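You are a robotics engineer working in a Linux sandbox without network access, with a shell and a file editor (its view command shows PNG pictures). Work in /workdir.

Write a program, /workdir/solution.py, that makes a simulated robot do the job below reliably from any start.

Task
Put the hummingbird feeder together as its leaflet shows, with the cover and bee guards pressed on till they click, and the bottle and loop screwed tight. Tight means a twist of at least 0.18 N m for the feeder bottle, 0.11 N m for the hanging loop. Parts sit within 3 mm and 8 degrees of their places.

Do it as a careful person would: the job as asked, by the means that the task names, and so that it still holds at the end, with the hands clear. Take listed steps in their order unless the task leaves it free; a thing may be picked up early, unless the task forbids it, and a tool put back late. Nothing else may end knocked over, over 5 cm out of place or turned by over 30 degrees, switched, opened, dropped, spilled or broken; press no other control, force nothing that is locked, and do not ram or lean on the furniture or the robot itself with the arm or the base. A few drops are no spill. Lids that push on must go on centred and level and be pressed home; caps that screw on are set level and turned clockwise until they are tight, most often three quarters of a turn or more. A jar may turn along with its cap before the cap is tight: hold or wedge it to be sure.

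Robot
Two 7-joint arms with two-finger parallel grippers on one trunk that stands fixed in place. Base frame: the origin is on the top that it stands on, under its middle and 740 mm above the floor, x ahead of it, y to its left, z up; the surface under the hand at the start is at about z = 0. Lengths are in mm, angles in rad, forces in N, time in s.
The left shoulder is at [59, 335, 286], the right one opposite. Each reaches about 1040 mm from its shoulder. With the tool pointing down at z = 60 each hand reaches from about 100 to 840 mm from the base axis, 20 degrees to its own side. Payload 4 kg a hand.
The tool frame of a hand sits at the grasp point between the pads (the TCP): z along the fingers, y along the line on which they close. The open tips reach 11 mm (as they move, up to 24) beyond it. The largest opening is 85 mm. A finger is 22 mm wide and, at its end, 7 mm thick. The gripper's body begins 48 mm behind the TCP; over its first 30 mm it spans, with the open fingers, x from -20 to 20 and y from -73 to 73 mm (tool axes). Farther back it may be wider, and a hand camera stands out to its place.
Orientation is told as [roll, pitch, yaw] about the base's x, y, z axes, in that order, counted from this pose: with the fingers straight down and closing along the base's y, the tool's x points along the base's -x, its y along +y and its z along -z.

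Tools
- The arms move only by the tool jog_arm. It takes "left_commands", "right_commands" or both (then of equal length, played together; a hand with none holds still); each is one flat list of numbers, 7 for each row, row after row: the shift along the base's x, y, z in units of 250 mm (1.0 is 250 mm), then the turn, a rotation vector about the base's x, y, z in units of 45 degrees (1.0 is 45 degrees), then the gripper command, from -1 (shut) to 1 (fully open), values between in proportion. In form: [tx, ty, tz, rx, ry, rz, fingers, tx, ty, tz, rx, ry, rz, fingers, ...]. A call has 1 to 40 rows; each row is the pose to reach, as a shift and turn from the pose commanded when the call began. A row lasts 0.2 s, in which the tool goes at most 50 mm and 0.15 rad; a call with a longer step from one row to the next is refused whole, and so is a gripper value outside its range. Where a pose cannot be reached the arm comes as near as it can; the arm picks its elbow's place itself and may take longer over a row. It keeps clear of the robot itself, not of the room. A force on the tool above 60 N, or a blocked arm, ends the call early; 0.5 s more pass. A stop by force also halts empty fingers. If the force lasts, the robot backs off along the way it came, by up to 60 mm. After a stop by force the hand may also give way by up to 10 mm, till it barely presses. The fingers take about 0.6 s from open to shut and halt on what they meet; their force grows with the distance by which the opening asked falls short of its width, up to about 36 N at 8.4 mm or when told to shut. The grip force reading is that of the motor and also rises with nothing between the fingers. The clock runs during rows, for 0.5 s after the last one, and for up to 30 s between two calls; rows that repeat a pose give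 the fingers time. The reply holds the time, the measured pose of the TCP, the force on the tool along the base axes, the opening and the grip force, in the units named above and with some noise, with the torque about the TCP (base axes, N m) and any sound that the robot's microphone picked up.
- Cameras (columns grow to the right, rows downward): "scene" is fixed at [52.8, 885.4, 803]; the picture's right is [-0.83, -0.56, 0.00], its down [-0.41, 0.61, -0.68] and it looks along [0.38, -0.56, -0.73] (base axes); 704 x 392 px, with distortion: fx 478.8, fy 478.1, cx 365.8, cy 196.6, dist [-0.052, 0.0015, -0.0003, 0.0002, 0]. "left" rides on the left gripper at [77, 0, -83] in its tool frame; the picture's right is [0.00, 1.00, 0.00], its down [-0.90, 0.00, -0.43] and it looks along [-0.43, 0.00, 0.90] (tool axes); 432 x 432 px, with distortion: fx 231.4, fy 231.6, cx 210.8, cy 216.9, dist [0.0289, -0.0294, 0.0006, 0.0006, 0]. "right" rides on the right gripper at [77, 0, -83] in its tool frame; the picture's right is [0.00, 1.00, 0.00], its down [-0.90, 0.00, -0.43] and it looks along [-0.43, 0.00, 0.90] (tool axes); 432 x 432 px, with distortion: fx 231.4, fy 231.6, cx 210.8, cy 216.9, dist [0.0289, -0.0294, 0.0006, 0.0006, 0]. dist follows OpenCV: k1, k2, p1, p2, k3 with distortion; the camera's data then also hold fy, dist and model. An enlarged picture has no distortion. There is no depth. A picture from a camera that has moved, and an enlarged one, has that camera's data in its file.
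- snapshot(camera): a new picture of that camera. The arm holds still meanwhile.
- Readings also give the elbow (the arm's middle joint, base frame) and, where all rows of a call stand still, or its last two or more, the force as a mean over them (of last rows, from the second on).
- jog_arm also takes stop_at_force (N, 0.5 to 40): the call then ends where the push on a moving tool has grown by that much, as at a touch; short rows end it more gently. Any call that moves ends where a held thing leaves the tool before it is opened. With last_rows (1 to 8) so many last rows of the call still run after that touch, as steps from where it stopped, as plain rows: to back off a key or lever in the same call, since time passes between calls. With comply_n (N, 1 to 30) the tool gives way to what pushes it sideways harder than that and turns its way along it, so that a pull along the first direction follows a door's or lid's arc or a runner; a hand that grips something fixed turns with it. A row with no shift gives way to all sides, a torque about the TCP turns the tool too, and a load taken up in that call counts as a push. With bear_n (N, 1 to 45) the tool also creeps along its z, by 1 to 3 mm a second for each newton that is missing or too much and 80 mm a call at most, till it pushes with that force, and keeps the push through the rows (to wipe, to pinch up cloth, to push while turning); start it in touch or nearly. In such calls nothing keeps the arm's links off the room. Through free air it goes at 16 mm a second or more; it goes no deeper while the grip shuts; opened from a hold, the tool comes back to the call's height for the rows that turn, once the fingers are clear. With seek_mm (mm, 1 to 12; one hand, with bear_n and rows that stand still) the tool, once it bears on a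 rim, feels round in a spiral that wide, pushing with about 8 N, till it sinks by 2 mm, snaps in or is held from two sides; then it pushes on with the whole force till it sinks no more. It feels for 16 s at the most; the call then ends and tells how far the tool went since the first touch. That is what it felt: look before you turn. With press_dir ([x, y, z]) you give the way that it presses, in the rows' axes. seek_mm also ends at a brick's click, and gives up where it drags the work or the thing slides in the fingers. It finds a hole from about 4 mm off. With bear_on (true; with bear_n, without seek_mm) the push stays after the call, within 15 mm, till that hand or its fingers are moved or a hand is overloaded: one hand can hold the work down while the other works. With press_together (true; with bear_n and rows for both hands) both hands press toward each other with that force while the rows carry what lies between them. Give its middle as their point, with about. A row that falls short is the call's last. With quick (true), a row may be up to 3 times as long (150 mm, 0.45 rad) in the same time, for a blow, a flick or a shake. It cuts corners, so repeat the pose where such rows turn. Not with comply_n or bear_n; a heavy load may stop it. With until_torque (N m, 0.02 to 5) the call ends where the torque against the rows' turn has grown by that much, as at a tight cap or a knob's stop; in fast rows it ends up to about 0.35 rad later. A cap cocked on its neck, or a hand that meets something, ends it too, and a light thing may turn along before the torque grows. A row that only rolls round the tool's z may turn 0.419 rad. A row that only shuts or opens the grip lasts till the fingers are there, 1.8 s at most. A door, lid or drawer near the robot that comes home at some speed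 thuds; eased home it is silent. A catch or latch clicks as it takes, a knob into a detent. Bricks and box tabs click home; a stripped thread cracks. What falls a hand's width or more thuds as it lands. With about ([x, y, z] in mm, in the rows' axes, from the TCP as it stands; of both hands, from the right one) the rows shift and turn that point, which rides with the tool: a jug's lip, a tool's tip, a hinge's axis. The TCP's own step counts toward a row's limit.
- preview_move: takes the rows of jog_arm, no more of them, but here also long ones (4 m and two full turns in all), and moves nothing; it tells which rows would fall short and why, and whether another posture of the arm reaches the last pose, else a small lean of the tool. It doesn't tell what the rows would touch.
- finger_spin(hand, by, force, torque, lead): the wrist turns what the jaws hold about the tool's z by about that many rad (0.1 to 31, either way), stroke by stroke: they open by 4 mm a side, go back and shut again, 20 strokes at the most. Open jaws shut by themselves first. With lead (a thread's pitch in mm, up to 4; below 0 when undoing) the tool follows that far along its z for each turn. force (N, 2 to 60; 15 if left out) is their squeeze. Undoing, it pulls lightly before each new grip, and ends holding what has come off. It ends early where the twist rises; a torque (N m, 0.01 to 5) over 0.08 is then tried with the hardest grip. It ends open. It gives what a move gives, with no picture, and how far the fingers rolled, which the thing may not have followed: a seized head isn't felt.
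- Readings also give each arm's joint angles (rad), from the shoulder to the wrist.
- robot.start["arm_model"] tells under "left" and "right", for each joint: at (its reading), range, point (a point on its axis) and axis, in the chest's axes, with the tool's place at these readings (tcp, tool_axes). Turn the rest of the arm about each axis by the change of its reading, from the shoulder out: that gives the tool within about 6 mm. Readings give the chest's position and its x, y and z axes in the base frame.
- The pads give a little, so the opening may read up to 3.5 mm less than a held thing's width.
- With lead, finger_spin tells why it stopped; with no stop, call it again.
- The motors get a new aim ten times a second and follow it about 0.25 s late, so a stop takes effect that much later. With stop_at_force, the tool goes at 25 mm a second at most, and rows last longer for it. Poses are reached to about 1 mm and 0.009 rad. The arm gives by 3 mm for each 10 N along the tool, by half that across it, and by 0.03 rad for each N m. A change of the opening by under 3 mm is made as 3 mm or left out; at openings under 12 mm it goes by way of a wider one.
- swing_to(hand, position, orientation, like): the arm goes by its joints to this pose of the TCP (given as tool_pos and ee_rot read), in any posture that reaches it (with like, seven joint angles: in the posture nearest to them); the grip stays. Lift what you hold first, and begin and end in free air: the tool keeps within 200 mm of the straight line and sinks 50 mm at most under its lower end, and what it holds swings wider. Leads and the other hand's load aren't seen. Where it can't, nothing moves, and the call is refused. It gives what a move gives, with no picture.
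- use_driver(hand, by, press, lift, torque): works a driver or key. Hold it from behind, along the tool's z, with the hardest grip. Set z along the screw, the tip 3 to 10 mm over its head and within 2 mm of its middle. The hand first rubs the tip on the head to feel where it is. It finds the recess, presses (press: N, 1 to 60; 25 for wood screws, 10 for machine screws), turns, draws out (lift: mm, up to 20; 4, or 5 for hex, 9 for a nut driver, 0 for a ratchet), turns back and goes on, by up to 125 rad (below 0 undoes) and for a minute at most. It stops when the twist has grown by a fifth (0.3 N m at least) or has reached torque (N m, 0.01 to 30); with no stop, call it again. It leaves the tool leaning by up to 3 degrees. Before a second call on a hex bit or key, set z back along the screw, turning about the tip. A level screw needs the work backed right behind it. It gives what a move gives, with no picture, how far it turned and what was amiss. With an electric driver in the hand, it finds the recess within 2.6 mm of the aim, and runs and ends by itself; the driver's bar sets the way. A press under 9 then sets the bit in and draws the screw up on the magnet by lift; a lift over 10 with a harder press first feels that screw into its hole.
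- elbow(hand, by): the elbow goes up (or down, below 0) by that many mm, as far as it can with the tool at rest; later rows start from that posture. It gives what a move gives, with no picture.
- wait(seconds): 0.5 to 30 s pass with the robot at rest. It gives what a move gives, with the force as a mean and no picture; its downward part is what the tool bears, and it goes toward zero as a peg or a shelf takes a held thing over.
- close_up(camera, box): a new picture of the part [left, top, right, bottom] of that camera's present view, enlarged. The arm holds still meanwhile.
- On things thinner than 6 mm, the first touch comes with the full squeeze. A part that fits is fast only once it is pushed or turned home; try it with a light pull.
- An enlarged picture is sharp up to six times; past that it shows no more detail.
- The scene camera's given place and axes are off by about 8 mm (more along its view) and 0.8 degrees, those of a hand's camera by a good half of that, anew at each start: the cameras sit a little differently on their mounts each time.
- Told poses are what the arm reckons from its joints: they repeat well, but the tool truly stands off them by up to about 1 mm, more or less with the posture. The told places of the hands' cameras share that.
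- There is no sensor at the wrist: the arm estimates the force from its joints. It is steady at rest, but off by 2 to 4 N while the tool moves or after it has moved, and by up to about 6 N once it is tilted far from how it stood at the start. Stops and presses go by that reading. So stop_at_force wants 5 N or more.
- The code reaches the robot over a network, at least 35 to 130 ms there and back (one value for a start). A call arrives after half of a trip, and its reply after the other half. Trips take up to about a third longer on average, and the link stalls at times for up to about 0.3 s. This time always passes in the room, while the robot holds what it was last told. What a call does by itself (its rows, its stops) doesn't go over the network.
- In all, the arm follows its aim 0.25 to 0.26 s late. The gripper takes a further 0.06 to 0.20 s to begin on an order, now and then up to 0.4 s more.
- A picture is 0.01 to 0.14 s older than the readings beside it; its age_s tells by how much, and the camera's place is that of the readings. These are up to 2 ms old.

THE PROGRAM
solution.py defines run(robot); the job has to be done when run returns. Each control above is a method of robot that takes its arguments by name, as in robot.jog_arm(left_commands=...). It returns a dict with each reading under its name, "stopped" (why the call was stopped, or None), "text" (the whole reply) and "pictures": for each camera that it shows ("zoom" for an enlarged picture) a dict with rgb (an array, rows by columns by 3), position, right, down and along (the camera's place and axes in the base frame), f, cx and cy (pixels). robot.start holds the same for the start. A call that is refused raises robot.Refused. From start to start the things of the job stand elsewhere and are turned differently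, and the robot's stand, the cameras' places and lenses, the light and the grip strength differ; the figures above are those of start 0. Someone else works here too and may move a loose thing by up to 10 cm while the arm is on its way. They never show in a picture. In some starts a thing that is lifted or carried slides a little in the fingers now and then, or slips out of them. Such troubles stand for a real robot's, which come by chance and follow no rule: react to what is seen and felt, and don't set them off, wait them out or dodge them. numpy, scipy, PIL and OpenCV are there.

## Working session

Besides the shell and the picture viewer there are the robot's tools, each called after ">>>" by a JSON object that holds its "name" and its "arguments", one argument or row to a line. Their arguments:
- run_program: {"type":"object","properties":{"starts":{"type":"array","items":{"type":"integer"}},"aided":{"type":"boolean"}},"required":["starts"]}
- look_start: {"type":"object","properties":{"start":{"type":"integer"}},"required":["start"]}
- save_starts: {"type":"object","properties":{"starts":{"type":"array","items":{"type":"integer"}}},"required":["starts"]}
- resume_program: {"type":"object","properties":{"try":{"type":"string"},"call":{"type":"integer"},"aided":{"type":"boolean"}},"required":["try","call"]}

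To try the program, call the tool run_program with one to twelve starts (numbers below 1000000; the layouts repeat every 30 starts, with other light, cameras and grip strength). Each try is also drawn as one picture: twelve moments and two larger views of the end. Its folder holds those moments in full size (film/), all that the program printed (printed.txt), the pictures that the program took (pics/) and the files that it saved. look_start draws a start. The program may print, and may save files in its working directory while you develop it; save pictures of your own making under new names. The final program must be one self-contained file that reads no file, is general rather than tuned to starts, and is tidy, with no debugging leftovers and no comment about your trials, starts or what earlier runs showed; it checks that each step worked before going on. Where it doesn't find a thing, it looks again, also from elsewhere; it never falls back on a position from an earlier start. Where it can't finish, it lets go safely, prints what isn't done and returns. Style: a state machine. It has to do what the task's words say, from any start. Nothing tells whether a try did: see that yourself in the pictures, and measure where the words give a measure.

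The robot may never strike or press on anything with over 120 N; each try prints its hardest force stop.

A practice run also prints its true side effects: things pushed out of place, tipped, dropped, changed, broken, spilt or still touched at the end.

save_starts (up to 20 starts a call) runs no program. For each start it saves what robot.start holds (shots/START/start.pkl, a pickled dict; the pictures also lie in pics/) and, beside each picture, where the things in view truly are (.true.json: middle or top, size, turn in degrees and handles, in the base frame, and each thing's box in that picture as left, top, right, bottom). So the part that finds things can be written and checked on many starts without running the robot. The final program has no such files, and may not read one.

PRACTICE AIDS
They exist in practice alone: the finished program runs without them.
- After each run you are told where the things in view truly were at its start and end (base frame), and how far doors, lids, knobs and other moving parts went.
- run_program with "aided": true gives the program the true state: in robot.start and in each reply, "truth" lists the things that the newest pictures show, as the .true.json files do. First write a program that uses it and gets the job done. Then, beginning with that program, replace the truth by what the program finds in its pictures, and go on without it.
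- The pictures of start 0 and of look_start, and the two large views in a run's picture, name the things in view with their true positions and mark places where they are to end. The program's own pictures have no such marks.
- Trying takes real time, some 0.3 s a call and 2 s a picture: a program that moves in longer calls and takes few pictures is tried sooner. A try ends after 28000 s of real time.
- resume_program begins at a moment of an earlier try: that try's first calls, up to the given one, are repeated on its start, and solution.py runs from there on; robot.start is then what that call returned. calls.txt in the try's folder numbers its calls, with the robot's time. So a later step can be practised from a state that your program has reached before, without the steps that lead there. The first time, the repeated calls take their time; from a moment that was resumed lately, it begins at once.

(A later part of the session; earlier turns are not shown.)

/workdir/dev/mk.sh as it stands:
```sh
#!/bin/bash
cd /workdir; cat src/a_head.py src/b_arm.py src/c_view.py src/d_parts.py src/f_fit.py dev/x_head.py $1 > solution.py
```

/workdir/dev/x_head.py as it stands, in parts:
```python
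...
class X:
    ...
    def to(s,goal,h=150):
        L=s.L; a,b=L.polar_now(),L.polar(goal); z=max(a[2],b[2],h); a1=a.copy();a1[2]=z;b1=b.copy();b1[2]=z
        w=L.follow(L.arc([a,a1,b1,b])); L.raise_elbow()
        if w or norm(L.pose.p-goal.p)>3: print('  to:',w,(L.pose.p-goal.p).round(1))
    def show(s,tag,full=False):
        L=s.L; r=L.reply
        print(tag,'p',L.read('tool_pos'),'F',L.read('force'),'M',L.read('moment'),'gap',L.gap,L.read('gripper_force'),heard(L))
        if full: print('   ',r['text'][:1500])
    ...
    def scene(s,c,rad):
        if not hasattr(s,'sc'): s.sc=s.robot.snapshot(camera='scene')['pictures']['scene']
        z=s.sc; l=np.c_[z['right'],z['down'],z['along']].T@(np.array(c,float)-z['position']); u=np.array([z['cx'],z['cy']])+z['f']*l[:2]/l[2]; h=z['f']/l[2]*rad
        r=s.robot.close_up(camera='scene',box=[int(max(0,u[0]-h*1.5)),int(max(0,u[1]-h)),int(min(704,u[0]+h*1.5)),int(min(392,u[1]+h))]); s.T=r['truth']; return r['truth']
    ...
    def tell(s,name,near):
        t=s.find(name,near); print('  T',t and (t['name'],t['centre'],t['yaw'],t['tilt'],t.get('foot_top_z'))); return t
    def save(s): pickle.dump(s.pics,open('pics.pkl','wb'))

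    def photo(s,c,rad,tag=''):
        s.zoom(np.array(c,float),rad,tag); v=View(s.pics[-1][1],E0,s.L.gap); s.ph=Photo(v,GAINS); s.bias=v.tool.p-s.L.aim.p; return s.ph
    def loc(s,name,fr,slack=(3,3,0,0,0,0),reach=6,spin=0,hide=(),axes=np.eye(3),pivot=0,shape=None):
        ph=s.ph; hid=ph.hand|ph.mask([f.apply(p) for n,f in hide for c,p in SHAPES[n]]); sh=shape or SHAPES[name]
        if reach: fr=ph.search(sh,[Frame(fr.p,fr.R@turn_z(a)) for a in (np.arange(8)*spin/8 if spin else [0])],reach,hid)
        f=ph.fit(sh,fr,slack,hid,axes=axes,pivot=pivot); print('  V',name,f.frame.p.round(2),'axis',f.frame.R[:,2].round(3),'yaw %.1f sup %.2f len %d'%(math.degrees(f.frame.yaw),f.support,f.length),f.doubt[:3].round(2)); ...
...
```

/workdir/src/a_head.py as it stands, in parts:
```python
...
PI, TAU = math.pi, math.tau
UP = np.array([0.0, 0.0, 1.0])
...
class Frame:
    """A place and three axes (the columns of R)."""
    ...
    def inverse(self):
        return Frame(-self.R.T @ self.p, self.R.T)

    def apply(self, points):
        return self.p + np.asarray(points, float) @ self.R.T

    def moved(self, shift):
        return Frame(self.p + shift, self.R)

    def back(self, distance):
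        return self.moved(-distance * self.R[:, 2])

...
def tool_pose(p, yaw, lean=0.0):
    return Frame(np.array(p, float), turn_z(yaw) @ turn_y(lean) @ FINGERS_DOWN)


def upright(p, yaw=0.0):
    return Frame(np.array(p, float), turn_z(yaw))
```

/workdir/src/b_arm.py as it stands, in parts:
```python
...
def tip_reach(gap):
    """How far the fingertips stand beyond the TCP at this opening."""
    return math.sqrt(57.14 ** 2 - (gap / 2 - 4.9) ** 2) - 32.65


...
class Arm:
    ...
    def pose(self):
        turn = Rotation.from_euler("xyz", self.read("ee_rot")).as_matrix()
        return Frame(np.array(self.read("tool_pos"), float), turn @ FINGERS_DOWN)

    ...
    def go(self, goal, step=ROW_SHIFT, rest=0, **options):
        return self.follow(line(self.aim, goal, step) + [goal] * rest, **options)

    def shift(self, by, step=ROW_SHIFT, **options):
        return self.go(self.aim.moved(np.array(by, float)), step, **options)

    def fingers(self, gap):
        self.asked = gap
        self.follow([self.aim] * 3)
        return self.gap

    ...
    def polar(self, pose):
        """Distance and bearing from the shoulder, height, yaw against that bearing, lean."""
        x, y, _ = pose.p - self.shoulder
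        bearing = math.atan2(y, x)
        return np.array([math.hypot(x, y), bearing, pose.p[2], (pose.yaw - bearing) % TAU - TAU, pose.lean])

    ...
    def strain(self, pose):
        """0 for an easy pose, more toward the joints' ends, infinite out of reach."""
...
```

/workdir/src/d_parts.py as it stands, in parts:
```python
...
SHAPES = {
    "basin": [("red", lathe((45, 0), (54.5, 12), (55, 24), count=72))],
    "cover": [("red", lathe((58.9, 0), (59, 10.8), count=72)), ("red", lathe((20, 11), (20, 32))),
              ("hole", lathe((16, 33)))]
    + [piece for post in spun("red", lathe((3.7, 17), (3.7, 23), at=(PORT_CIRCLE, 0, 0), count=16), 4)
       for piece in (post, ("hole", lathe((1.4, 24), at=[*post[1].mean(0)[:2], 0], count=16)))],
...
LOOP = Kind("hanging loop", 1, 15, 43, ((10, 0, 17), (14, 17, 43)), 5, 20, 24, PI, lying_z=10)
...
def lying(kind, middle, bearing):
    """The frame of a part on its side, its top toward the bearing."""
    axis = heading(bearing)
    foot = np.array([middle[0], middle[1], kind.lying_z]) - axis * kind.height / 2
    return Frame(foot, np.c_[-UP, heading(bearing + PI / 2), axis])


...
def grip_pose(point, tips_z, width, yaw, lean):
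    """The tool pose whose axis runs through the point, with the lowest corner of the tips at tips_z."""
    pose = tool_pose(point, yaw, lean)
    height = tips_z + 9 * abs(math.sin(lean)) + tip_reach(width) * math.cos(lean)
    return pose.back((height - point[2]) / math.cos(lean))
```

>>> {"name": "resume_program", "arguments": {
  "try": "020_start0",
  "call": 215,
  "aided": true
}}

```text
start 0: the program ran to its end; ended at 405 s after 86 calls; force stops 0; side effects: feeder guard3 is still touched; feeder bottle is still touched; picture: runs/021_start0/film.png
truly, at the start (base frame, mm): feeder basin middle [289.0, 342.0, 12.0], turned -92.0 degrees; perch ring middle [263.0, 168.0, 12.0], turned -84.0 degrees; feeder flower middle [351.0, 486.0, 5.0], turned -149.0 degrees; feeder flower middle [408.0, 285.0, 5.0], turned -116.0 degrees; feeder flower middle [521.0, 35.0, 5.0], turned 140.0 degrees; feeder flower middle [542.0, 130.0, 5.0], turned 59.0 degrees; ant moat middle [479.0, 519.0, 11.0], turned -110.0 degrees; feeder cover middle [196.0, 485.0, 17.0], turned -93.0 degrees; bee guard middle [406.0, 542.0, 7.0], turned 133.0 degrees; bee guard middle [406.0, 386.0, 7.0], turned -103.0 degrees; bee guard middle [496.0, 330.0, 7.0], turned 160.0 degrees; bee guard middle [382.0, 170.0, 7.0], turned -14.0 degrees; feeder bottle middle [407.0, 631.0, 28.0], turned 27.0 degrees; hanging loop middle [461.0, 219.0, 10.0], turned 10.0 degrees; feeder leaflet middle [634.0, 460.0, 133.0], turned -90.0 degrees; sealing ring middle [385.0, -20.0, 5.0], turned -90.0 degrees
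truly, at the end (base frame, mm): feeder basin middle [414.0, 77.0, 13.0], turned -117.0 degrees; perch ring middle [413.0, 77.0, 27.0], turned -119.0 degrees; feeder flower middle [376.0, 96.0, 33.0], turned -176.0 degrees; feeder flower middle [394.0, 40.0, 34.0], turned -52.0 degrees; feeder flower middle [431.0, 113.0, 35.0], turned -158.0 degrees; feeder flower middle [449.0, 58.0, 36.0], turned 34.0 degrees; ant moat middle [479.0, 519.0, 11.0], turned -110.0 degrees; feeder cover middle [413.0, 77.0, 35.0], turned -118.0 degrees; bee guard middle [376.0, 96.0, 42.0], turned 102.0 degrees; bee guard middle [432.0, 113.0, 44.0], turned -40.0 degrees; bee guard middle [449.0, 58.0, 45.0], turned 132.0 degrees; bee guard middle [394.0, 40.0, 43.0], turned 67.0 degrees; feeder bottle middle [410.0, 77.0, 112.0], turned -27.0 degrees; hanging loop middle [461.0, 219.0, 10.0], turned 10.0 degrees; sealing ring middle [385.0, -20.0, 5.0], turned -90.0 degrees; medium fountain tier middle [410.0, -120.0, 14.0], turned -90.0 degrees
5.999 [404.2, 78.7, 145.6] [0.2, 2.3, 7.4] M 0.14 [-2.1, -1.7, 5.3] [] T 42.0 0 cov -97.0 [405.0, 78.0] rel 119.0 0
  V bottle [404.91  80.    42.4 ] axis [0. 0. 1.] yaw -0.0 sup 0.57 len 156 [0.11 0.08 0.  ]
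regrip p [403.3, 79.4, 149.2] F [0.1, 0.4, -0.1] M [0.0, 0.07, 0.15] gap 56.0 35.9 []
10.496 [403.2, 78.3, 146.0] [0.2, 0.8, 5.9] M 0.15 [-2.4, -0.8, 5.4] [] T 39.0 0 cov -97.0 [404.0, 79.0] rel -138.0 0
  V bottle [403.32  79.11  39.5 ] axis [0. 0. 1.] yaw -0.0 sup 0.49 len 134 [0.07 0.11 0.  ]
regrip p [403.4, 79.2, 144.7] F [1.4, -1.1, -0.6] M [-0.05, -0.02, 0.06] gap 56.0 35.7 []
12.293 [404.2, 79.2, 143.7] [1.7, 0.9, 7.5] M 0.11 [-2.7, 0.9, 5.2] [] T 38.0 0 cov -97.0 [405.0, 79.0] rel 119.0 0
12.787 [405.4, 79.3, 143.3] [1.1, -1.2, 0.4] M 0.16 [-2.1, 0.2, 6.1] ['stopped in row 18 (left hand): the torqu'] T 38.0 0 cov -100.0 [405.0, 79.0] rel 93.0 0
12.816 [405.8, 79.0, 143.3] [1.7, -1.1, -0.3] M 0.26 [-4.0, -0.7, 6.3] [] T 38.0 0 cov -101.0 [406.0, 78.0] rel 93.0 0
12.846 [405.9, 79.0, 143.5] [3.3, -0.9, -0.2] M 0.24 [-5.6, -0.5, 6.9] [] T 38.0 0 cov -103.0 [407.0, 78.0] rel 93.0 0
12.876 [406.8, 79.4, 143.5] [3.9, -2.1, -0.4] M 0.26 [-5.7, 0.5, 6.8] [] T 38.0 0 cov -105.0 [407.0, 78.0] rel 93.0 1
12.902 [407.0, 79.3, 143.7] [4.6, -2.0, -0.7] M 0.18 [-6.2, 0.6, 6.9] [] T 38.0 1 cov -106.0 [408.0, 78.0] rel 93.0 0
12.930 [407.3, 78.9, 143.7] [5.2, -1.7, -0.8] M 0.22 [-6.9, 0.4, 6.9] [] T 38.0 1 cov -107.0 [408.0, 78.0] rel 92.0 1
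12.961 [407.9, 78.8, 143.7] [5.5, -1.7, -0.7] M 0.36 [-7.1, 0.5, 7.2] [] T 38.0 1 cov -109.0 [409.0, 78.0] rel 93.0 1
12.992 [408.4, 78.8, 143.8] [6.0, -2.1, -0.2] M 0.32 [-8.0, 0.7, 7.4] [] T 38.0 1 cov -111.0 [410.0, 78.0] rel 93.0 1
13.021 [408.9, 78.7, 144.0] [6.1, -2.3, 0.0] M 0.30 [-8.3, 0.8, 7.5] [] T 38.0 1 cov -112.0 [411.0, 78.0] rel 92.0 0
13.046 [408.6, 78.8, 144.3] [6.7, -2.3, -0.4] M 0.38 [-8.9, 1.7, 7.9] [] T 38.0 1 cov -113.0 [411.0, 77.0] rel 92.0 0
13.076 [409.4, 78.3, 144.0] [7.3, -2.1, -0.2] M 0.36 [-8.8, 1.8, 7.7] [] T 38.0 1 cov -115.0 [412.0, 77.0] rel 92.0 0
13.108 [409.5, 78.4, 144.3] [7.9, -2.7, -0.4] M 0.52 [-9.3, 2.4, 8.0] [] T 38.0 2 cov -116.0 [412.0, 77.0] rel 91.0 0
13.139 [409.6, 78.0, 144.5] [9.1, -2.1, -0.3] M 0.42 [-10.1, 2.2, 8.2] [] T 38.0 2 cov -118.0 [413.0, 77.0] rel 91.0 0
```

```bash
cd /workdir; tail -1 runs/021_start0/calls.txt; cat > dev/x10.py <<'EOF'
def run(robot):
    x=X(robot); L=x.L; R=x.R; S=np.array([410,77,0.]); d=math.radians
    L.fingers(76); L.shift([0,0,90]); R.fingers(26); R.go(R.aim.back(25).moved(UP*15)); R.shift([0,-60,120]); L.reply=R.reply
    x.photo(S+UP*80,90,'asm'); x.tell('feeder bottle',S); x.tell('feeder cover',S); x.tell('perch ring',S)
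    c=np.array([479,519,0.]); L.asked=70; g=grip_pose(c+UP*20,7,54,-PI/2+0.3,0)
    x.to(g.back(60),240); x.photo(c+UP*12,45,'moat'); F=x.loc('ant moat',upright(c)); g=grip_pose(F.p+UP*20,7,54,g.yaw,0).moved(-x.bias)
    L.go(g.back(25)); L.go(g,step=5,stop_at_force=8); L.fingers(0); x.show('grip'); H=L.aim.moved(x.bias).inverse()@F; L.shift([0,0,60])
    x.to(upright(S+UP*195,-2.0)@H.inverse(),240); x.photo(S+UP*175,60,'moat over'); F=x.ph.view.tool@H; print('H',F.p); x.loc('ant moat',F,(1,1,1,.02,.02,0),0,pivot=20); x.tell('ant moat',S)
    B=x.loc('bottle',upright(S+UP*38),hide=[('ant moat',F)]); x.tell('feeder bottle',S)
    L.go(L.aim.moved(np.r_[(B.p-F.p)[:2],0])); z0=L.aim.p[2]-F.p[2]; L.shift([0,0,-50],step=2,stop_at_force=6); x.show('low'); print('foot',L.pose.p[2]-z0)
    L.fingers(70); L.shift([0,0,70]); x.photo(S+UP*165,50,'moat on'); x.tell('ant moat',S)
    # loop
    F=Frame(np.array([457.4,240.6,10]),lying(LOOP,[0,0],d(-80.3)).R); lean=d(45); m=8/(math.sin(lean)+math.cos(lean)); L.asked=44
    g=tool_pose(F.apply([0,0,27.9]),d(-80.3),lean); g=g.moved(g.R@[11-m,0,m-tip_reach(28)]*[1,1,1]); print('corners',g.apply([[11,0,23.6],[-11,0,23.6]]),L.strain(g))
    if g.apply([-11,0,23.6])[2]>3: print('wrong side')
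    x.to(g.moved(UP*60),240); x.photo(F.apply([0,0,20]),35,'loop'); F2=x.loc('hanging loop',F,(3,3,0,0,0,.1),pivot=20); g=(F2@F.inverse()@g).moved(-x.bias)
    L.go(g.back(20)); L.go(g,step=4,stop_at_force=8); x.show('down'); L.fingers(0); x.show('grip'); H=L.aim.moved(x.bias).inverse()@F2; L.shift([0,0,60]); x.photo(F.apply([0,0,20])+UP*60,35,'loop held'); x.tell('hanging loop',F.p)
    spot=np.array([380,360,0.]); best=None
    for a in np.arange(24)*TAU/24:
        p=upright(spot,a)@H.inverse(); s=L.strain(p)
        if p.R[0,2]>-0.1 and (best is None or s<best[0]): best=(s,p)
    p=best[1]; print(L.polar(p)); x.to(p.moved(UP*20),130); x.photo(spot+UP*40,35,'upright'); x.tell('hanging loop',spot)
    L.go(p.moved(UP*5)); L.go(p.moved(-UP*4),step=1,stop_at_force=5); x.show('set'); L.fingers(44); L.go(L.aim.back(50)); x.photo(spot+UP*20,35,'stands'); t=x.tell('hanging loop',spot)
    F=p@H; yaw=F.yaw+PI/2; yaw=min((yaw,yaw+PI),key=lambda y:abs(L.polar(tool_pose(spot,y))[3]+PI)); L.asked=36
    g=grip_pose(spot+UP*10,4,20,yaw,0); x.to(g.back(60),130); x.photo(spot+UP*20,35,'top'); F=x.loc('hanging loop',Frame(spot,F.R),(3,3,0,0,0,.1)); g=grip_pose(F.p+UP*10,4,20,yaw,0).moved(-x.bias)
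    L.go(g.back(42)); L.go(g,step=5,stop_at_force=8); L.fingers(0); x.show('grip'); H=L.aim.moved(x.bias).inverse()@F; L.shift([0,0,60])
    g=grip_pose(B.p+UP*10,4+192,20,L.polar(B)[1]-0.6,0); x.to(g,240); x.photo(S+UP*180,50,'loop over'); F=x.ph.view.tool@H; print('H',F.p); x.loc('hanging loop',F,(1,1,1,.02,.02,0.02),0,pivot=10); x.tell('hanging loop',S)
    M=x.loc('ant moat',upright(np.r_[B.p[:2],149]),hide=[('hanging loop',F)],shape=SHAPES['ant moat'][:1]); B=x.loc('bottle',B,reach=0,hide=[('ant moat',M)])
    L.go(L.aim.moved(np.r_[(M.p-F.p)[:2],0])); z0=L.aim.p[2]-F.p[2]; L.shift([0,0,-25],step=1.5,stop_at_force=6); x.show('low'); print('foot',L.pose.p[2]-z0); x.scene(S+UP*130,110); x.tell('hanging loop',S)
    x.save()
EOF
dev/mk.sh dev/x10.py
```

```text
301 404.9 s snapshot
```

```bash
cd /workdir && ls -la . src dev && wc -l src/* dev/*.py && cat dev/mk.sh
```

```text
.:
total 72
drwxr-xr-x  8 agent agent  4096 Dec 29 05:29 .
drwxr-xr-x 22 root  root   4096 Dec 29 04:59 ..
drwxr-xr-x  2 agent agent  4096 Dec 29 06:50 dev
drwxr-xr-x  2 agent agent  4096 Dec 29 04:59 pics
drwxr-xr-x 26 agent agent  4096 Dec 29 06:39 runs
drwxr-xr-x 42 agent agent  4096 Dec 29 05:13 shots
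-rw-r--r--  1 agent agent 38021 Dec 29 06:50 solution.py
drwxr-xr-x  2 agent agent  4096 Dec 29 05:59 src
drwxr-xr-x  3 agent agent  4096 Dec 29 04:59 start0

dev:
total 15804
drwxr-xr-x 2 agent agent    4096 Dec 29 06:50 .
drwxr-xr-x 8 agent agent    4096 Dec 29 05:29 ..
-rw-r--r-- 1 agent agent     278 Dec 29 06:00 E0.pkl
-rw-r--r-- 1 agent agent 1953899 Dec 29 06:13 a.png
-rw-r--r-- 1 agent agent    2138 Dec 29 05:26 cal.py
-rw-r--r-- 1 agent agent    4893 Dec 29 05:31 e_collect.py
-rw-r--r-- 1 agent agent     827 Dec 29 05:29 e_survey.py
-rw-r--r-- 1 agent agent    5641 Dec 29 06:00 geo.py
-rw-r--r-- 1 agent agent    2100 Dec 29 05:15 lib0.py
-rw-r--r-- 1 agent agent     661 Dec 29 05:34 load.py
-rw-r--r-- 1 agent agent 3529544 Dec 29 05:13 m0.png
-rw-r--r-- 1 agent agent 3581278 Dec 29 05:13 m1.png
-rw-r--r-- 1 agent agent 3519540 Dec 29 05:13 m2.png
-rw-r--r-- 1 agent agent 3461147 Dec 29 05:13 m3.png
-rw-r--r-- 1 agent agent    1615 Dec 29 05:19 maps.py
-rwxr-xr-x 1 agent agent     129 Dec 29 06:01 mk.sh
-rw-r--r-- 1 agent agent     790 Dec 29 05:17 mo.py
-rw-r--r-- 1 agent agent     659 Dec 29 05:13 mont.py
-rw-r--r-- 1 agent agent     651 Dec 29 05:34 t1.py
-rw-r--r-- 1 agent agent    1975 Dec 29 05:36 t2.py
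-rw-r--r-- 1 agent agent    1333 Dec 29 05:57 t3.py
-rw-r--r-- 1 agent agent    1035 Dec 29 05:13 tr.py
-rw-r--r-- 1 agent agent    1986 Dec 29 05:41 x1.py
-rw-r--r-- 1 agent agent    3501 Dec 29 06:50 x10.py
-rw-r--r-- 1 agent agent    1556 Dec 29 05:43 x2.py
-rw-r--r-- 1 agent agent    2839 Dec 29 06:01 x3.py
-rw-r--r-- 1 agent agent    1513 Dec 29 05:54 x4.py
-rw-r--r-- 1 agent agent    2107 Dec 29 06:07 x5.py
-rw-r--r-- 1 agent agent     533 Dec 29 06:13 x6.py
-rw-r--r-- 1 agent agent     588 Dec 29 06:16 x7.py
-rw-r--r-- 1 agent agent    1241 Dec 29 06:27 x8.py
-rw-r--r-- 1 agent agent    1628 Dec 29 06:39 x9.py
-rw-r--r-- 1 agent agent    3471 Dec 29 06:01 x_head.py

src:
total 60
drwxr-xr-x 2 agent agent 4096 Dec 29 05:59 .
drwxr-xr-x 8 agent agent 4096 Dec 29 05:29 ..
-rw-r--r-- 1 agent agent 2457 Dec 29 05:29 a_head.py
-rw-r--r-- 1 agent agent 7746 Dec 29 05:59 b_arm.py
-rw-r--r-- 1 agent agent 5177 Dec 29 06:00 c_view.py
-rw-r--r-- 1 agent agent 6314 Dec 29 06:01 d_parts.py
-rw-r--r-- 1 agent agent 8541 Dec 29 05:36 e_overview.py
-rw-r--r-- 1 agent agent 9355 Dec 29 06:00 f_fit.py
  101 src/a_head.py
  170 src/b_arm.py
  102 src/c_view.py
  138 src/d_parts.py
  157 src/e_overview.py
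  172 src/f_fit.py
   39 dev/cal.py
   73 dev/e_collect.py
   16 dev/e_survey.py
   67 dev/geo.py
   39 dev/lib0.py
   13 dev/load.py
   28 dev/maps.py
   14 dev/mo.py
   12 dev/mont.py
   10 dev/t1.py
   33 dev/t2.py
   26 dev/t3.py
   19 dev/tr.py
   29 dev/x1.py
   30 dev/x10.py
   18 dev/x2.py
   34 dev/x3.py
   25 dev/x4.py
   21 dev/x5.py
    8 dev/x6.py
    8 dev/x7.py
   16 dev/x8.py
   21 dev/x9.py
   43 dev/x_head.py
 1482 total
#!/bin/bash
cd /workdir; cat src/a_head.py src/b_arm.py src/c_view.py src/d_parts.py src/f_fit.py dev/x_head.py $1 > solution.py
```

```bash
cd /workdir && cat src/a_head.py src/b_arm.py
```

```text
"""Puts the hummingbird feeder together in the order of its leaflet.

The left hand does the work, guided by its own camera; the right one is parked.
Lengths are in mm, angles in rad, forces in N.
"""
import math
from dataclasses import dataclass, field, replace

import cv2
import numpy as np
from scipy import ndimage, optimize
from scipy.spatial.transform import Rotation

PI, TAU = math.pi, math.tau
UP = np.array([0.0, 0.0, 1.0])


class Trouble(Exception):
    """A step did not work as planned; it may be tried again."""


# --------------------------------------------------------------------------- geometry

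def wrap(angle, period=TAU):
    return (angle + period / 2) % period - period / 2


def norm(v):
    return float(np.linalg.norm(v))


def heading(angle):
    return np.array([math.cos(angle), math.sin(angle), 0.0])


def turn_z(a):
    c, s = math.cos(a), math.sin(a)
    return np.array([[c, -s, 0], [s, c, 0], [0, 0, 1.0]])


def turn_y(a):
    c, s = math.cos(a), math.sin(a)
    return np.array([[c, 0, s], [0, 1.0, 0], [-s, 0, c]])


def rotation(vector):
    return Rotation.from_rotvec(vector).as_matrix()


def rotation_vector(matrix):
    return Rotation.from_matrix(matrix).as_rotvec()


def circle(radius, z, count=72):
    a = np.arange(count) * TAU / count
    return np.c_[radius * np.cos(a), radius * np.sin(a), np.full(count, float(z))]


@dataclass
class Frame:
    """A place and three axes (the columns of R)."""
    p: np.ndarray
    R: np.ndarray

    def __matmul__(self, other):
        return Frame(self.p + self.R @ other.p, self.R @ other.R)

    def inverse(self):
        return Frame(-self.R.T @ self.p, self.R.T)

    def apply(self, points):
        return self.p + np.asarray(points, float) @ self.R.T

    def moved(self, shift):
        return Frame(self.p + shift, self.R)

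    def back(self, distance):
        return self.moved(-distance * self.R[:, 2])

    @property
    def yaw(self):
        return math.atan2(-self.R[0, 1], self.R[1, 1])

    @property
    def lean(self):
        """For a tool: how far it is tipped about its closing line; above 0 its camera goes up."""
        z = turn_z(-self.yaw) @ self.R[:, 2]
        return math.atan2(-z[0], -z[2])


FINGERS_DOWN = np.diag([-1.0, 1.0, -1.0])


def tool_pose(p, yaw, lean=0.0):
    return Frame(np.array(p, float), turn_z(yaw) @ turn_y(lean) @ FINGERS_DOWN)


def upright(p, yaw=0.0):
    return Frame(np.array(p, float), turn_z(yaw))


# --------------------------------------------------------------------------- the arm

UPPER_ARM, FOREARM, WRIST_TO_TCP = 421.0, 314.0, 310.0
FULL_OPENING = 85.0
ROW_SHIFT, ROW_TURN, MAX_ROWS = 45.0, 0.14, 40
CAMERA_MOUNT = Frame(np.array([76.9, 0.0, -82.7]),
                     np.array([[0.0, -0.9028, -0.4300], [1.0, 0.0, 0.0], [0.0, -0.4300, 0.9028]]))


def tip_reach(gap):
    """How far the fingertips stand beyond the TCP at this opening."""
    return math.sqrt(57.14 ** 2 - (gap / 2 - 4.9) ** 2) - 32.65


def hand_balls(gap):
    """Balls (x, y, z, radius) in the tool frame that cover the hand."""
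    tip, half = tip_reach(gap), gap / 2
    balls = [(0, 0, -70, 23), (-46, 0, -92, 20), (82, 0, -94, 21), (55, 0, -110, 12),
             (55, -28, -140, 22), (55, 28, -140, 22)]
    balls += [(0, 0, -z, 43) for z in range(112, 330, 35)]
    for side in (-1, 1):
        balls += [(x, side * (half + 4), tip - 4, 4) for x in (-7, 0, 7)]
        balls += [(x, side * (half + 5), tip - z, 6) for x in (-5.5, 5.5) for z in (12, 22, 31)]
        balls += [(0, side * (half + 15), tip - 46, 17), (0, side * (0.6 * half + 32), tip / 2 - 58, 19),
                  (0, side * (0.2 * half + 46), -76, 19), (0, side * (0.5 * half + 10), tip / 2 - 52, 18)]
    return np.array(balls, float)


def hand_pieces(gap):
    """Convex pieces in the tool frame that cover what the hand's camera sees of the hand."""
    tip, half = tip_reach(gap), gap / 2

    def block(*levels):
        return np.array([(x, y, z) for wide, inner, outer, z in levels for x in (-wide, wide) for y in (inner, outer)])

    finger = [block((12, half - 0.5, half + 8.5, tip + 1), (12, half - 0.5, half + 11, tip - 38)),
              block((15, half - 1, half + 20, tip - 34), (21, 0.3 * half - 3, 0.4 * half + 58, -62))]
    return [piece * [1, side, 1] for piece in finger for side in (-1, 1)] + [block((22, -45, 45, -47), (40, -45, 45, -75))]


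def line(start, goal, step=ROW_SHIFT, turn_step=ROW_TURN):
    """Poses on the straight way from start (left out) to goal."""
    shift, turn = goal.p - start.p, rotation_vector(goal.R @ start.R.T)
    n = max(1, math.ceil(max(norm(shift) / step, norm(turn) / turn_step)))
    return [Frame(start.p + shift * k / n, rotation(turn * k / n) @ start.R) for k in range(1, n + 1)]


class Arm:
    """One arm: readings, rows of motion and what it can reach."""

    def __init__(self, robot, side):
        self.robot, self.side, self.reply = robot, side, robot.start
        joints = robot.start["arm_model"][side]["point"]
        self.shoulder = np.array([*joints[0][:2], joints[1][2]]) + robot.start["chest position"]
        self.aim = self.pose
        self.asked = FULL_OPENING

    def read(self, name):
        return self.reply[f"{self.side}_{name}"]

    @property
    def pose(self):
        turn = Rotation.from_euler("xyz", self.read("ee_rot")).as_matrix()
        return Frame(np.array(self.read("tool_pos"), float), turn @ FINGERS_DOWN)

    @property
    def gap(self):
        return self.read("finger_gap")

    def rows(self, path, origin):
        grip = min(1.0, max(-1.0, 2 * self.asked / FULL_OPENING - 1))
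        flat = []
        for pose in path:
            flat += [*((pose.p - origin.p) / 250), *(rotation_vector(pose.R @ origin.R.T) / (PI / 4)), grip]
        return {f"{self.side}_commands": [float(v) for v in flat]}

    def follow(self, path, **options):
        """Runs the poses as rows; tells why the robot stopped early, or None."""
        for first in range(0, len(path), MAX_ROWS):
            part = path[first:first + MAX_ROWS]
            self.reply = self.robot.jog_arm(**self.rows(part, self.aim), **options)
            self.aim, pose = part[-1], self.pose
            if (self.reply["stopped"] or norm(pose.p - self.aim.p) > 1.5
                    or norm(rotation_vector(pose.R @ self.aim.R.T)) > 0.012):
                self.aim = pose
            if self.reply["stopped"] or norm(pose.p - part[-1].p) > 25:
                return self.reply["stopped"] or "fell short"
        return None

    def go(self, goal, step=ROW_SHIFT, rest=0, **options):
        return self.follow(line(self.aim, goal, step) + [goal] * rest, **options)

    def shift(self, by, step=ROW_SHIFT, **options):
        return self.go(self.aim.moved(np.array(by, float)), step, **options)

    def fingers(self, gap):
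        self.asked = gap
        self.follow([self.aim] * 3)
        return self.gap

    def reaches(self, path):
        """Asks the robot whether it can follow the path."""
        stride = math.ceil(len(path) / MAX_ROWS)
        reply = self.robot.preview_move(**self.rows(path[::-1][::stride][::-1], self.aim))
        return "short" not in reply["text"]

    def raise_elbow(self):
        """Turns the elbow back up when it has drifted to a side."""
        wrist = self.pose.back(WRIST_TO_TCP).p - self.shoulder
        side = np.cross(UP, wrist)
        if abs((self.read("elbow") - self.shoulder) @ side) > 130 * norm(side):
            self.reply = self.robot.elbow(hand=self.side, by=300)
            self.aim = self.pose

    def polar(self, pose):
        """Distance and bearing from the shoulder, height, yaw against that bearing, lean."""
        x, y, _ = pose.p - self.shoulder
        bearing = math.atan2(y, x)
        return np.array([math.hypot(x, y), bearing, pose.p[2], (pose.yaw - bearing) % TAU - TAU, pose.lean])

    def polar_now(self):
        """The present polar pose, its yaw on the side of the wrist's dead zone that the wrist is on."""
        now, roll = self.polar(self.aim), self.read("joint angles")[6]
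        if roll < -1.0 and now[3] < -1.5 * PI:
            now[3] += TAU
        if roll > 1.0 and now[3] > -0.5 * PI:
            now[3] -= TAU
        return now

    def from_polar(self, polar):
        distance, bearing, z, twist, lean = polar
        x, y, _ = self.shoulder + distance * heading(bearing)
        return tool_pose([x, y, z], bearing + twist, lean)

    def arc(self, corners):
        """A path round the shoulder through polar poses, with a halt at each."""
        path = []
        for a, b in zip(corners, corners[1:]):
            d = np.abs(b - a)
            length = math.hypot(d[0], d[1] * max(a[0], b[0]), d[2])
            turn = math.hypot(b[1] + b[3] - a[1] - a[3], d[4])
            if length > 0.5 or turn > 0.005:
                n = math.ceil(max(length / ROW_SHIFT, turn / ROW_TURN))
                path += [self.from_polar(a + (b - a) * k / n) for k in [*range(1, n + 1), n]]
        return path or [self.from_polar(corners[-1])]

    def strain(self, pose):
        """0 for an easy pose, more toward the joints' ends, infinite out of reach."""
        wrist = pose.back(WRIST_TO_TCP).p - self.shoulder
        span = norm(wrist)
        if not 252 < span < 722:
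            return math.inf
        bearing = math.atan2(wrist[1], wrist[0])
        rise = math.asin(wrist[2] / span) + math.acos(
            (UPPER_ARM ** 2 + span ** 2 - FOREARM ** 2) / (2 * UPPER_ARM * span))
        forearm = (wrist - UPPER_ARM * (math.cos(rise) * heading(bearing) + math.sin(rise) * UP)) / FOREARM
        bend = math.acos(min(1.0, forearm @ pose.R[:, 2]))
        side = heading(bearing + PI / 2)
        hinge = np.cross(forearm, pose.R[:, 2]) + 0.1 * side
        hinge /= norm(hinge)
        swing = math.acos(np.clip(hinge @ side, -1, 1))
        roll = math.acos(np.clip(-hinge @ pose.R[:, 1], -1, 1))
        twist = abs(self.polar(pose)[3] + PI)
        if bend > 1.95:
            return math.inf
        over = [(285 - span) / 40, (span - 680) / 40, (bend - 1.6) / 0.3, (swing - 1.3) / 0.8,
                (roll - 2.4) / 0.5, (twist - 2.4) / 0.6]
        return sum(max(0.0, v) ** 2 for v in over)
```

```bash
cd /workdir && cat dev/x_head.py dev/x10.py
```

```text
import pickle,time
ID=Frame(np.zeros(3),np.eye(3))
class X:
    def __init__(s,robot):
        s.robot=robot; s.L=Arm(robot,'left'); s.R=Arm(robot,'right'); s.pics=[]
        s.L.asked=85 if s.L.gap>80 else (0 if s.L.read('gripper_force')>15 else s.L.gap)
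        s.last=robot.start.get('pictures',{}).get('left')
    def park(s):
        R=s.R; high=R.aim.moved(UP*(430-R.aim.p[2]))
        a=tool_pose([450,-350,430],-0.8); b=tool_pose([250,-650,430],-1.6)
        R.follow(line(R.aim,high)+line(high,a)+line(a,b)); s.L.reply=R.reply
    def to(s,goal,h=150):
        L=s.L; a,b=L.polar_now(),L.polar(goal); z=max(a[2],b[2],h); a1=a.copy();a1[2]=z;b1=b.copy();b1[2]=z
        w=L.follow(L.arc([a,a1,b1,b])); L.raise_elbow()
        if w or norm(L.pose.p-goal.p)>3: print('  to:',w,(L.pose.p-goal.p).round(1))
    def show(s,tag,full=False):
        L=s.L; r=L.reply
        print(tag,'p',L.read('tool_pos'),'F',L.read('force'),'M',L.read('moment'),'gap',L.gap,L.read('gripper_force'),heard(L))
        if full: print('   ',r['text'][:1500])
    def zoom(s,c,rad,tag=''):
        cam=s.L.pose@CAMERA_MOUNT; l=cam.inverse().apply(c); u=np.array([210.8,216.9])+231.4*l[:2]/l[2]
        h=min(215,max(36,231.4/l[2]*rad)); u=np.clip(u,h,432-h)
        r=s.robot.close_up(camera='left',box=[int(x) for x in (*(u-h),*(u+h))]); s.pics.append((tag,r['pictures']['zoom'],r['truth'],s.L.gap)); s.T=r['truth']; return r['truth']
    def scene(s,c,rad):
        if not hasattr(s,'sc'): s.sc=s.robot.snapshot(camera='scene')['pictures']['scene']
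        z=s.sc; l=np.c_[z['right'],z['down'],z['along']].T@(np.array(c,float)-z['position']); u=np.array([z['cx'],z['cy']])+z['f']*l[:2]/l[2]; h=z['f']/l[2]*rad
        r=s.robot.close_up(camera='scene',box=[int(max(0,u[0]-h*1.5)),int(max(0,u[1]-h)),int(min(704,u[0]+h*1.5)),int(min(392,u[1]+h))]); s.T=r['truth']; return r['truth']
    def find(s,name,near):
        t=min((t for t in s.T if t['name']==name),key=lambda t:norm(np.subtract(t['centre'][:2],near[:2])),default=None)
        return t
    def tell(s,name,near):
        t=s.find(name,near); print('  T',t and (t['name'],t['centre'],t['yaw'],t['tilt'],t.get('foot_top_z'))); return t
    def save(s): pickle.dump(s.pics,open('pics.pkl','wb'))

    def photo(s,c,rad,tag=''):
        s.zoom(np.array(c,float),rad,tag); v=View(s.pics[-1][1],E0,s.L.gap); s.ph=Photo(v,GAINS); s.bias=v.tool.p-s.L.aim.p; return s.ph
    def loc(s,name,fr,slack=(3,3,0,0,0,0),reach=6,spin=0,hide=(),axes=np.eye(3),pivot=0,shape=None):
        ph=s.ph; hid=ph.hand|ph.mask([f.apply(p) for n,f in hide for c,p in SHAPES[n]]); sh=shape or SHAPES[name]
        if reach: fr=ph.search(sh,[Frame(fr.p,fr.R@turn_z(a)) for a in (np.arange(8)*spin/8 if spin else [0])],reach,hid)
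        f=ph.fit(sh,fr,slack,hid,axes=axes,pivot=pivot); print('  V',name,f.frame.p.round(2),'axis',f.frame.R[:,2].round(3),'yaw %.1f sup %.2f len %d'%(math.degrees(f.frame.yaw),f.support,f.length),f.doubt[:3].round(2)); return f.frame
def heard(L): return [l[:40] for l in L.reply['text'].split('\n') if not l.startswith(('left','right','chest','t:'))]
E0=Frame(np.array([-6.245568991091272, 0.13060617570186187, 0.6282496571910124]),np.array([[0.999990505148054, -0.003890160120206233, 0.001963738266389704], [0.0038818978489611536, 0.9999836711471086, 0.004193841704393452], [-0.001980020916545324, -0.004186178853135164, 0.9999892776544054]]))
GAINS=np.float32([1.0497076511383057, 0.960493803024292, 0.9940476417541504])
def run(robot):
    x=X(robot); L=x.L; R=x.R; S=np.array([410,77,0.]); d=math.radians
    L.fingers(76); L.shift([0,0,90]); R.fingers(26); R.go(R.aim.back(25).moved(UP*15)); R.shift([0,-60,120]); L.reply=R.reply
    x.photo(S+UP*80,90,'asm'); x.tell('feeder bottle',S); x.tell('feeder cover',S); x.tell('perch ring',S)
    c=np.array([479,519,0.]); L.asked=70; g=grip_pose(c+UP*20,7,54,-PI/2+0.3,0)
    x.to(g.back(60),240); x.photo(c+UP*12,45,'moat'); F=x.loc('ant moat',upright(c)); g=grip_pose(F.p+UP*20,7,54,g.yaw,0).moved(-x.bias)
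    L.go(g.back(25)); L.go(g,step=5,stop_at_force=8); L.fingers(0); x.show('grip'); H=L.aim.moved(x.bias).inverse()@F; L.shift([0,0,60])
    x.to(upright(S+UP*195,-2.0)@H.inverse(),240); x.photo(S+UP*175,60,'moat over'); F=x.ph.view.tool@H; print('H',F.p); x.loc('ant moat',F,(1,1,1,.02,.02,0),0,pivot=20); x.tell('ant moat',S)
    B=x.loc('bottle',upright(S+UP*38),hide=[('ant moat',F)]); x.tell('feeder bottle',S)
    L.go(L.aim.moved(np.r_[(B.p-F.p)[:2],0])); z0=L.aim.p[2]-F.p[2]; L.shift([0,0,-50],step=2,stop_at_force=6); x.show('low'); print('foot',L.pose.p[2]-z0)
    L.fingers(70); L.shift([0,0,70]); x.photo(S+UP*165,50,'moat on'); x.tell('ant moat',S)
    # loop
    F=Frame(np.array([457.4,240.6,10]),lying(LOOP,[0,0],d(-80.3)).R); lean=d(45); m=8/(math.sin(lean)+math.cos(lean)); L.asked=44
    g=tool_pose(F.apply([0,0,27.9]),d(-80.3),lean); g=g.moved(g.R@[11-m,0,m-tip_reach(28)]*[1,1,1]); print('corners',g.apply([[11,0,23.6],[-11,0,23.6]]),L.strain(g))
    if g.apply([-11,0,23.6])[2]>3: print('wrong side')
    x.to(g.moved(UP*60),240); x.photo(F.apply([0,0,20]),35,'loop'); F2=x.loc('hanging loop',F,(3,3,0,0,0,.1),pivot=20); g=(F2@F.inverse()@g).moved(-x.bias)
    L.go(g.back(20)); L.go(g,step=4,stop_at_force=8); x.show('down'); L.fingers(0); x.show('grip'); H=L.aim.moved(x.bias).inverse()@F2; L.shift([0,0,60]); x.photo(F.apply([0,0,20])+UP*60,35,'loop held'); x.tell('hanging loop',F.p)
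    spot=np.array([380,360,0.]); best=None
    for a in np.arange(24)*TAU/24:
        p=upright(spot,a)@H.inverse(); s=L.strain(p)
        if p.R[0,2]>-0.1 and (best is None or s<best[0]): best=(s,p)
    p=best[1]; print(L.polar(p)); x.to(p.moved(UP*20),130); x.photo(spot+UP*40,35,'upright'); x.tell('hanging loop',spot)
    L.go(p.moved(UP*5)); L.go(p.moved(-UP*4),step=1,stop_at_force=5); x.show('set'); L.fingers(44); L.go(L.aim.back(50)); x.photo(spot+UP*20,35,'stands'); t=x.tell('hanging loop',spot)
    F=p@H; yaw=F.yaw+PI/2; yaw=min((yaw,yaw+PI),key=lambda y:abs(L.polar(tool_pose(spot,y))[3]+PI)); L.asked=36
    g=grip_pose(spot+UP*10,4,20,yaw,0); x.to(g.back(60),130); x.photo(spot+UP*20,35,'top'); F=x.loc('hanging loop',Frame(spot,F.R),(3,3,0,0,0,.1)); g=grip_pose(F.p+UP*10,4,20,yaw,0).moved(-x.bias)
    L.go(g.back(42)); L.go(g,step=5,stop_at_force=8); L.fingers(0); x.show('grip'); H=L.aim.moved(x.bias).inverse()@F; L.shift([0,0,60])
    g=grip_pose(B.p+UP*10,4+192,20,L.polar(B)[1]-0.6,0); x.to(g,240); x.photo(S+UP*180,50,'loop over'); F=x.ph.view.tool@H; print('H',F.p); x.loc('hanging loop',F,(1,1,1,.02,.02,0.02),0,pivot=10); x.tell('hanging loop',S)
    M=x.loc('ant moat',upright(np.r_[B.p[:2],149]),hide=[('hanging loop',F)],shape=SHAPES['ant moat'][:1]); B=x.loc('bottle',B,reach=0,hide=[('ant moat',M)])
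    L.go(L.aim.moved(np.r_[(M.p-F.p)[:2],0])); z0=L.aim.p[2]-F.p[2]; L.shift([0,0,-25],step=1.5,stop_at_force=6); x.show('low'); print('foot',L.pose.p[2]-z0); x.scene(S+UP*130,110); x.tell('hanging loop',S)
    x.save()
```

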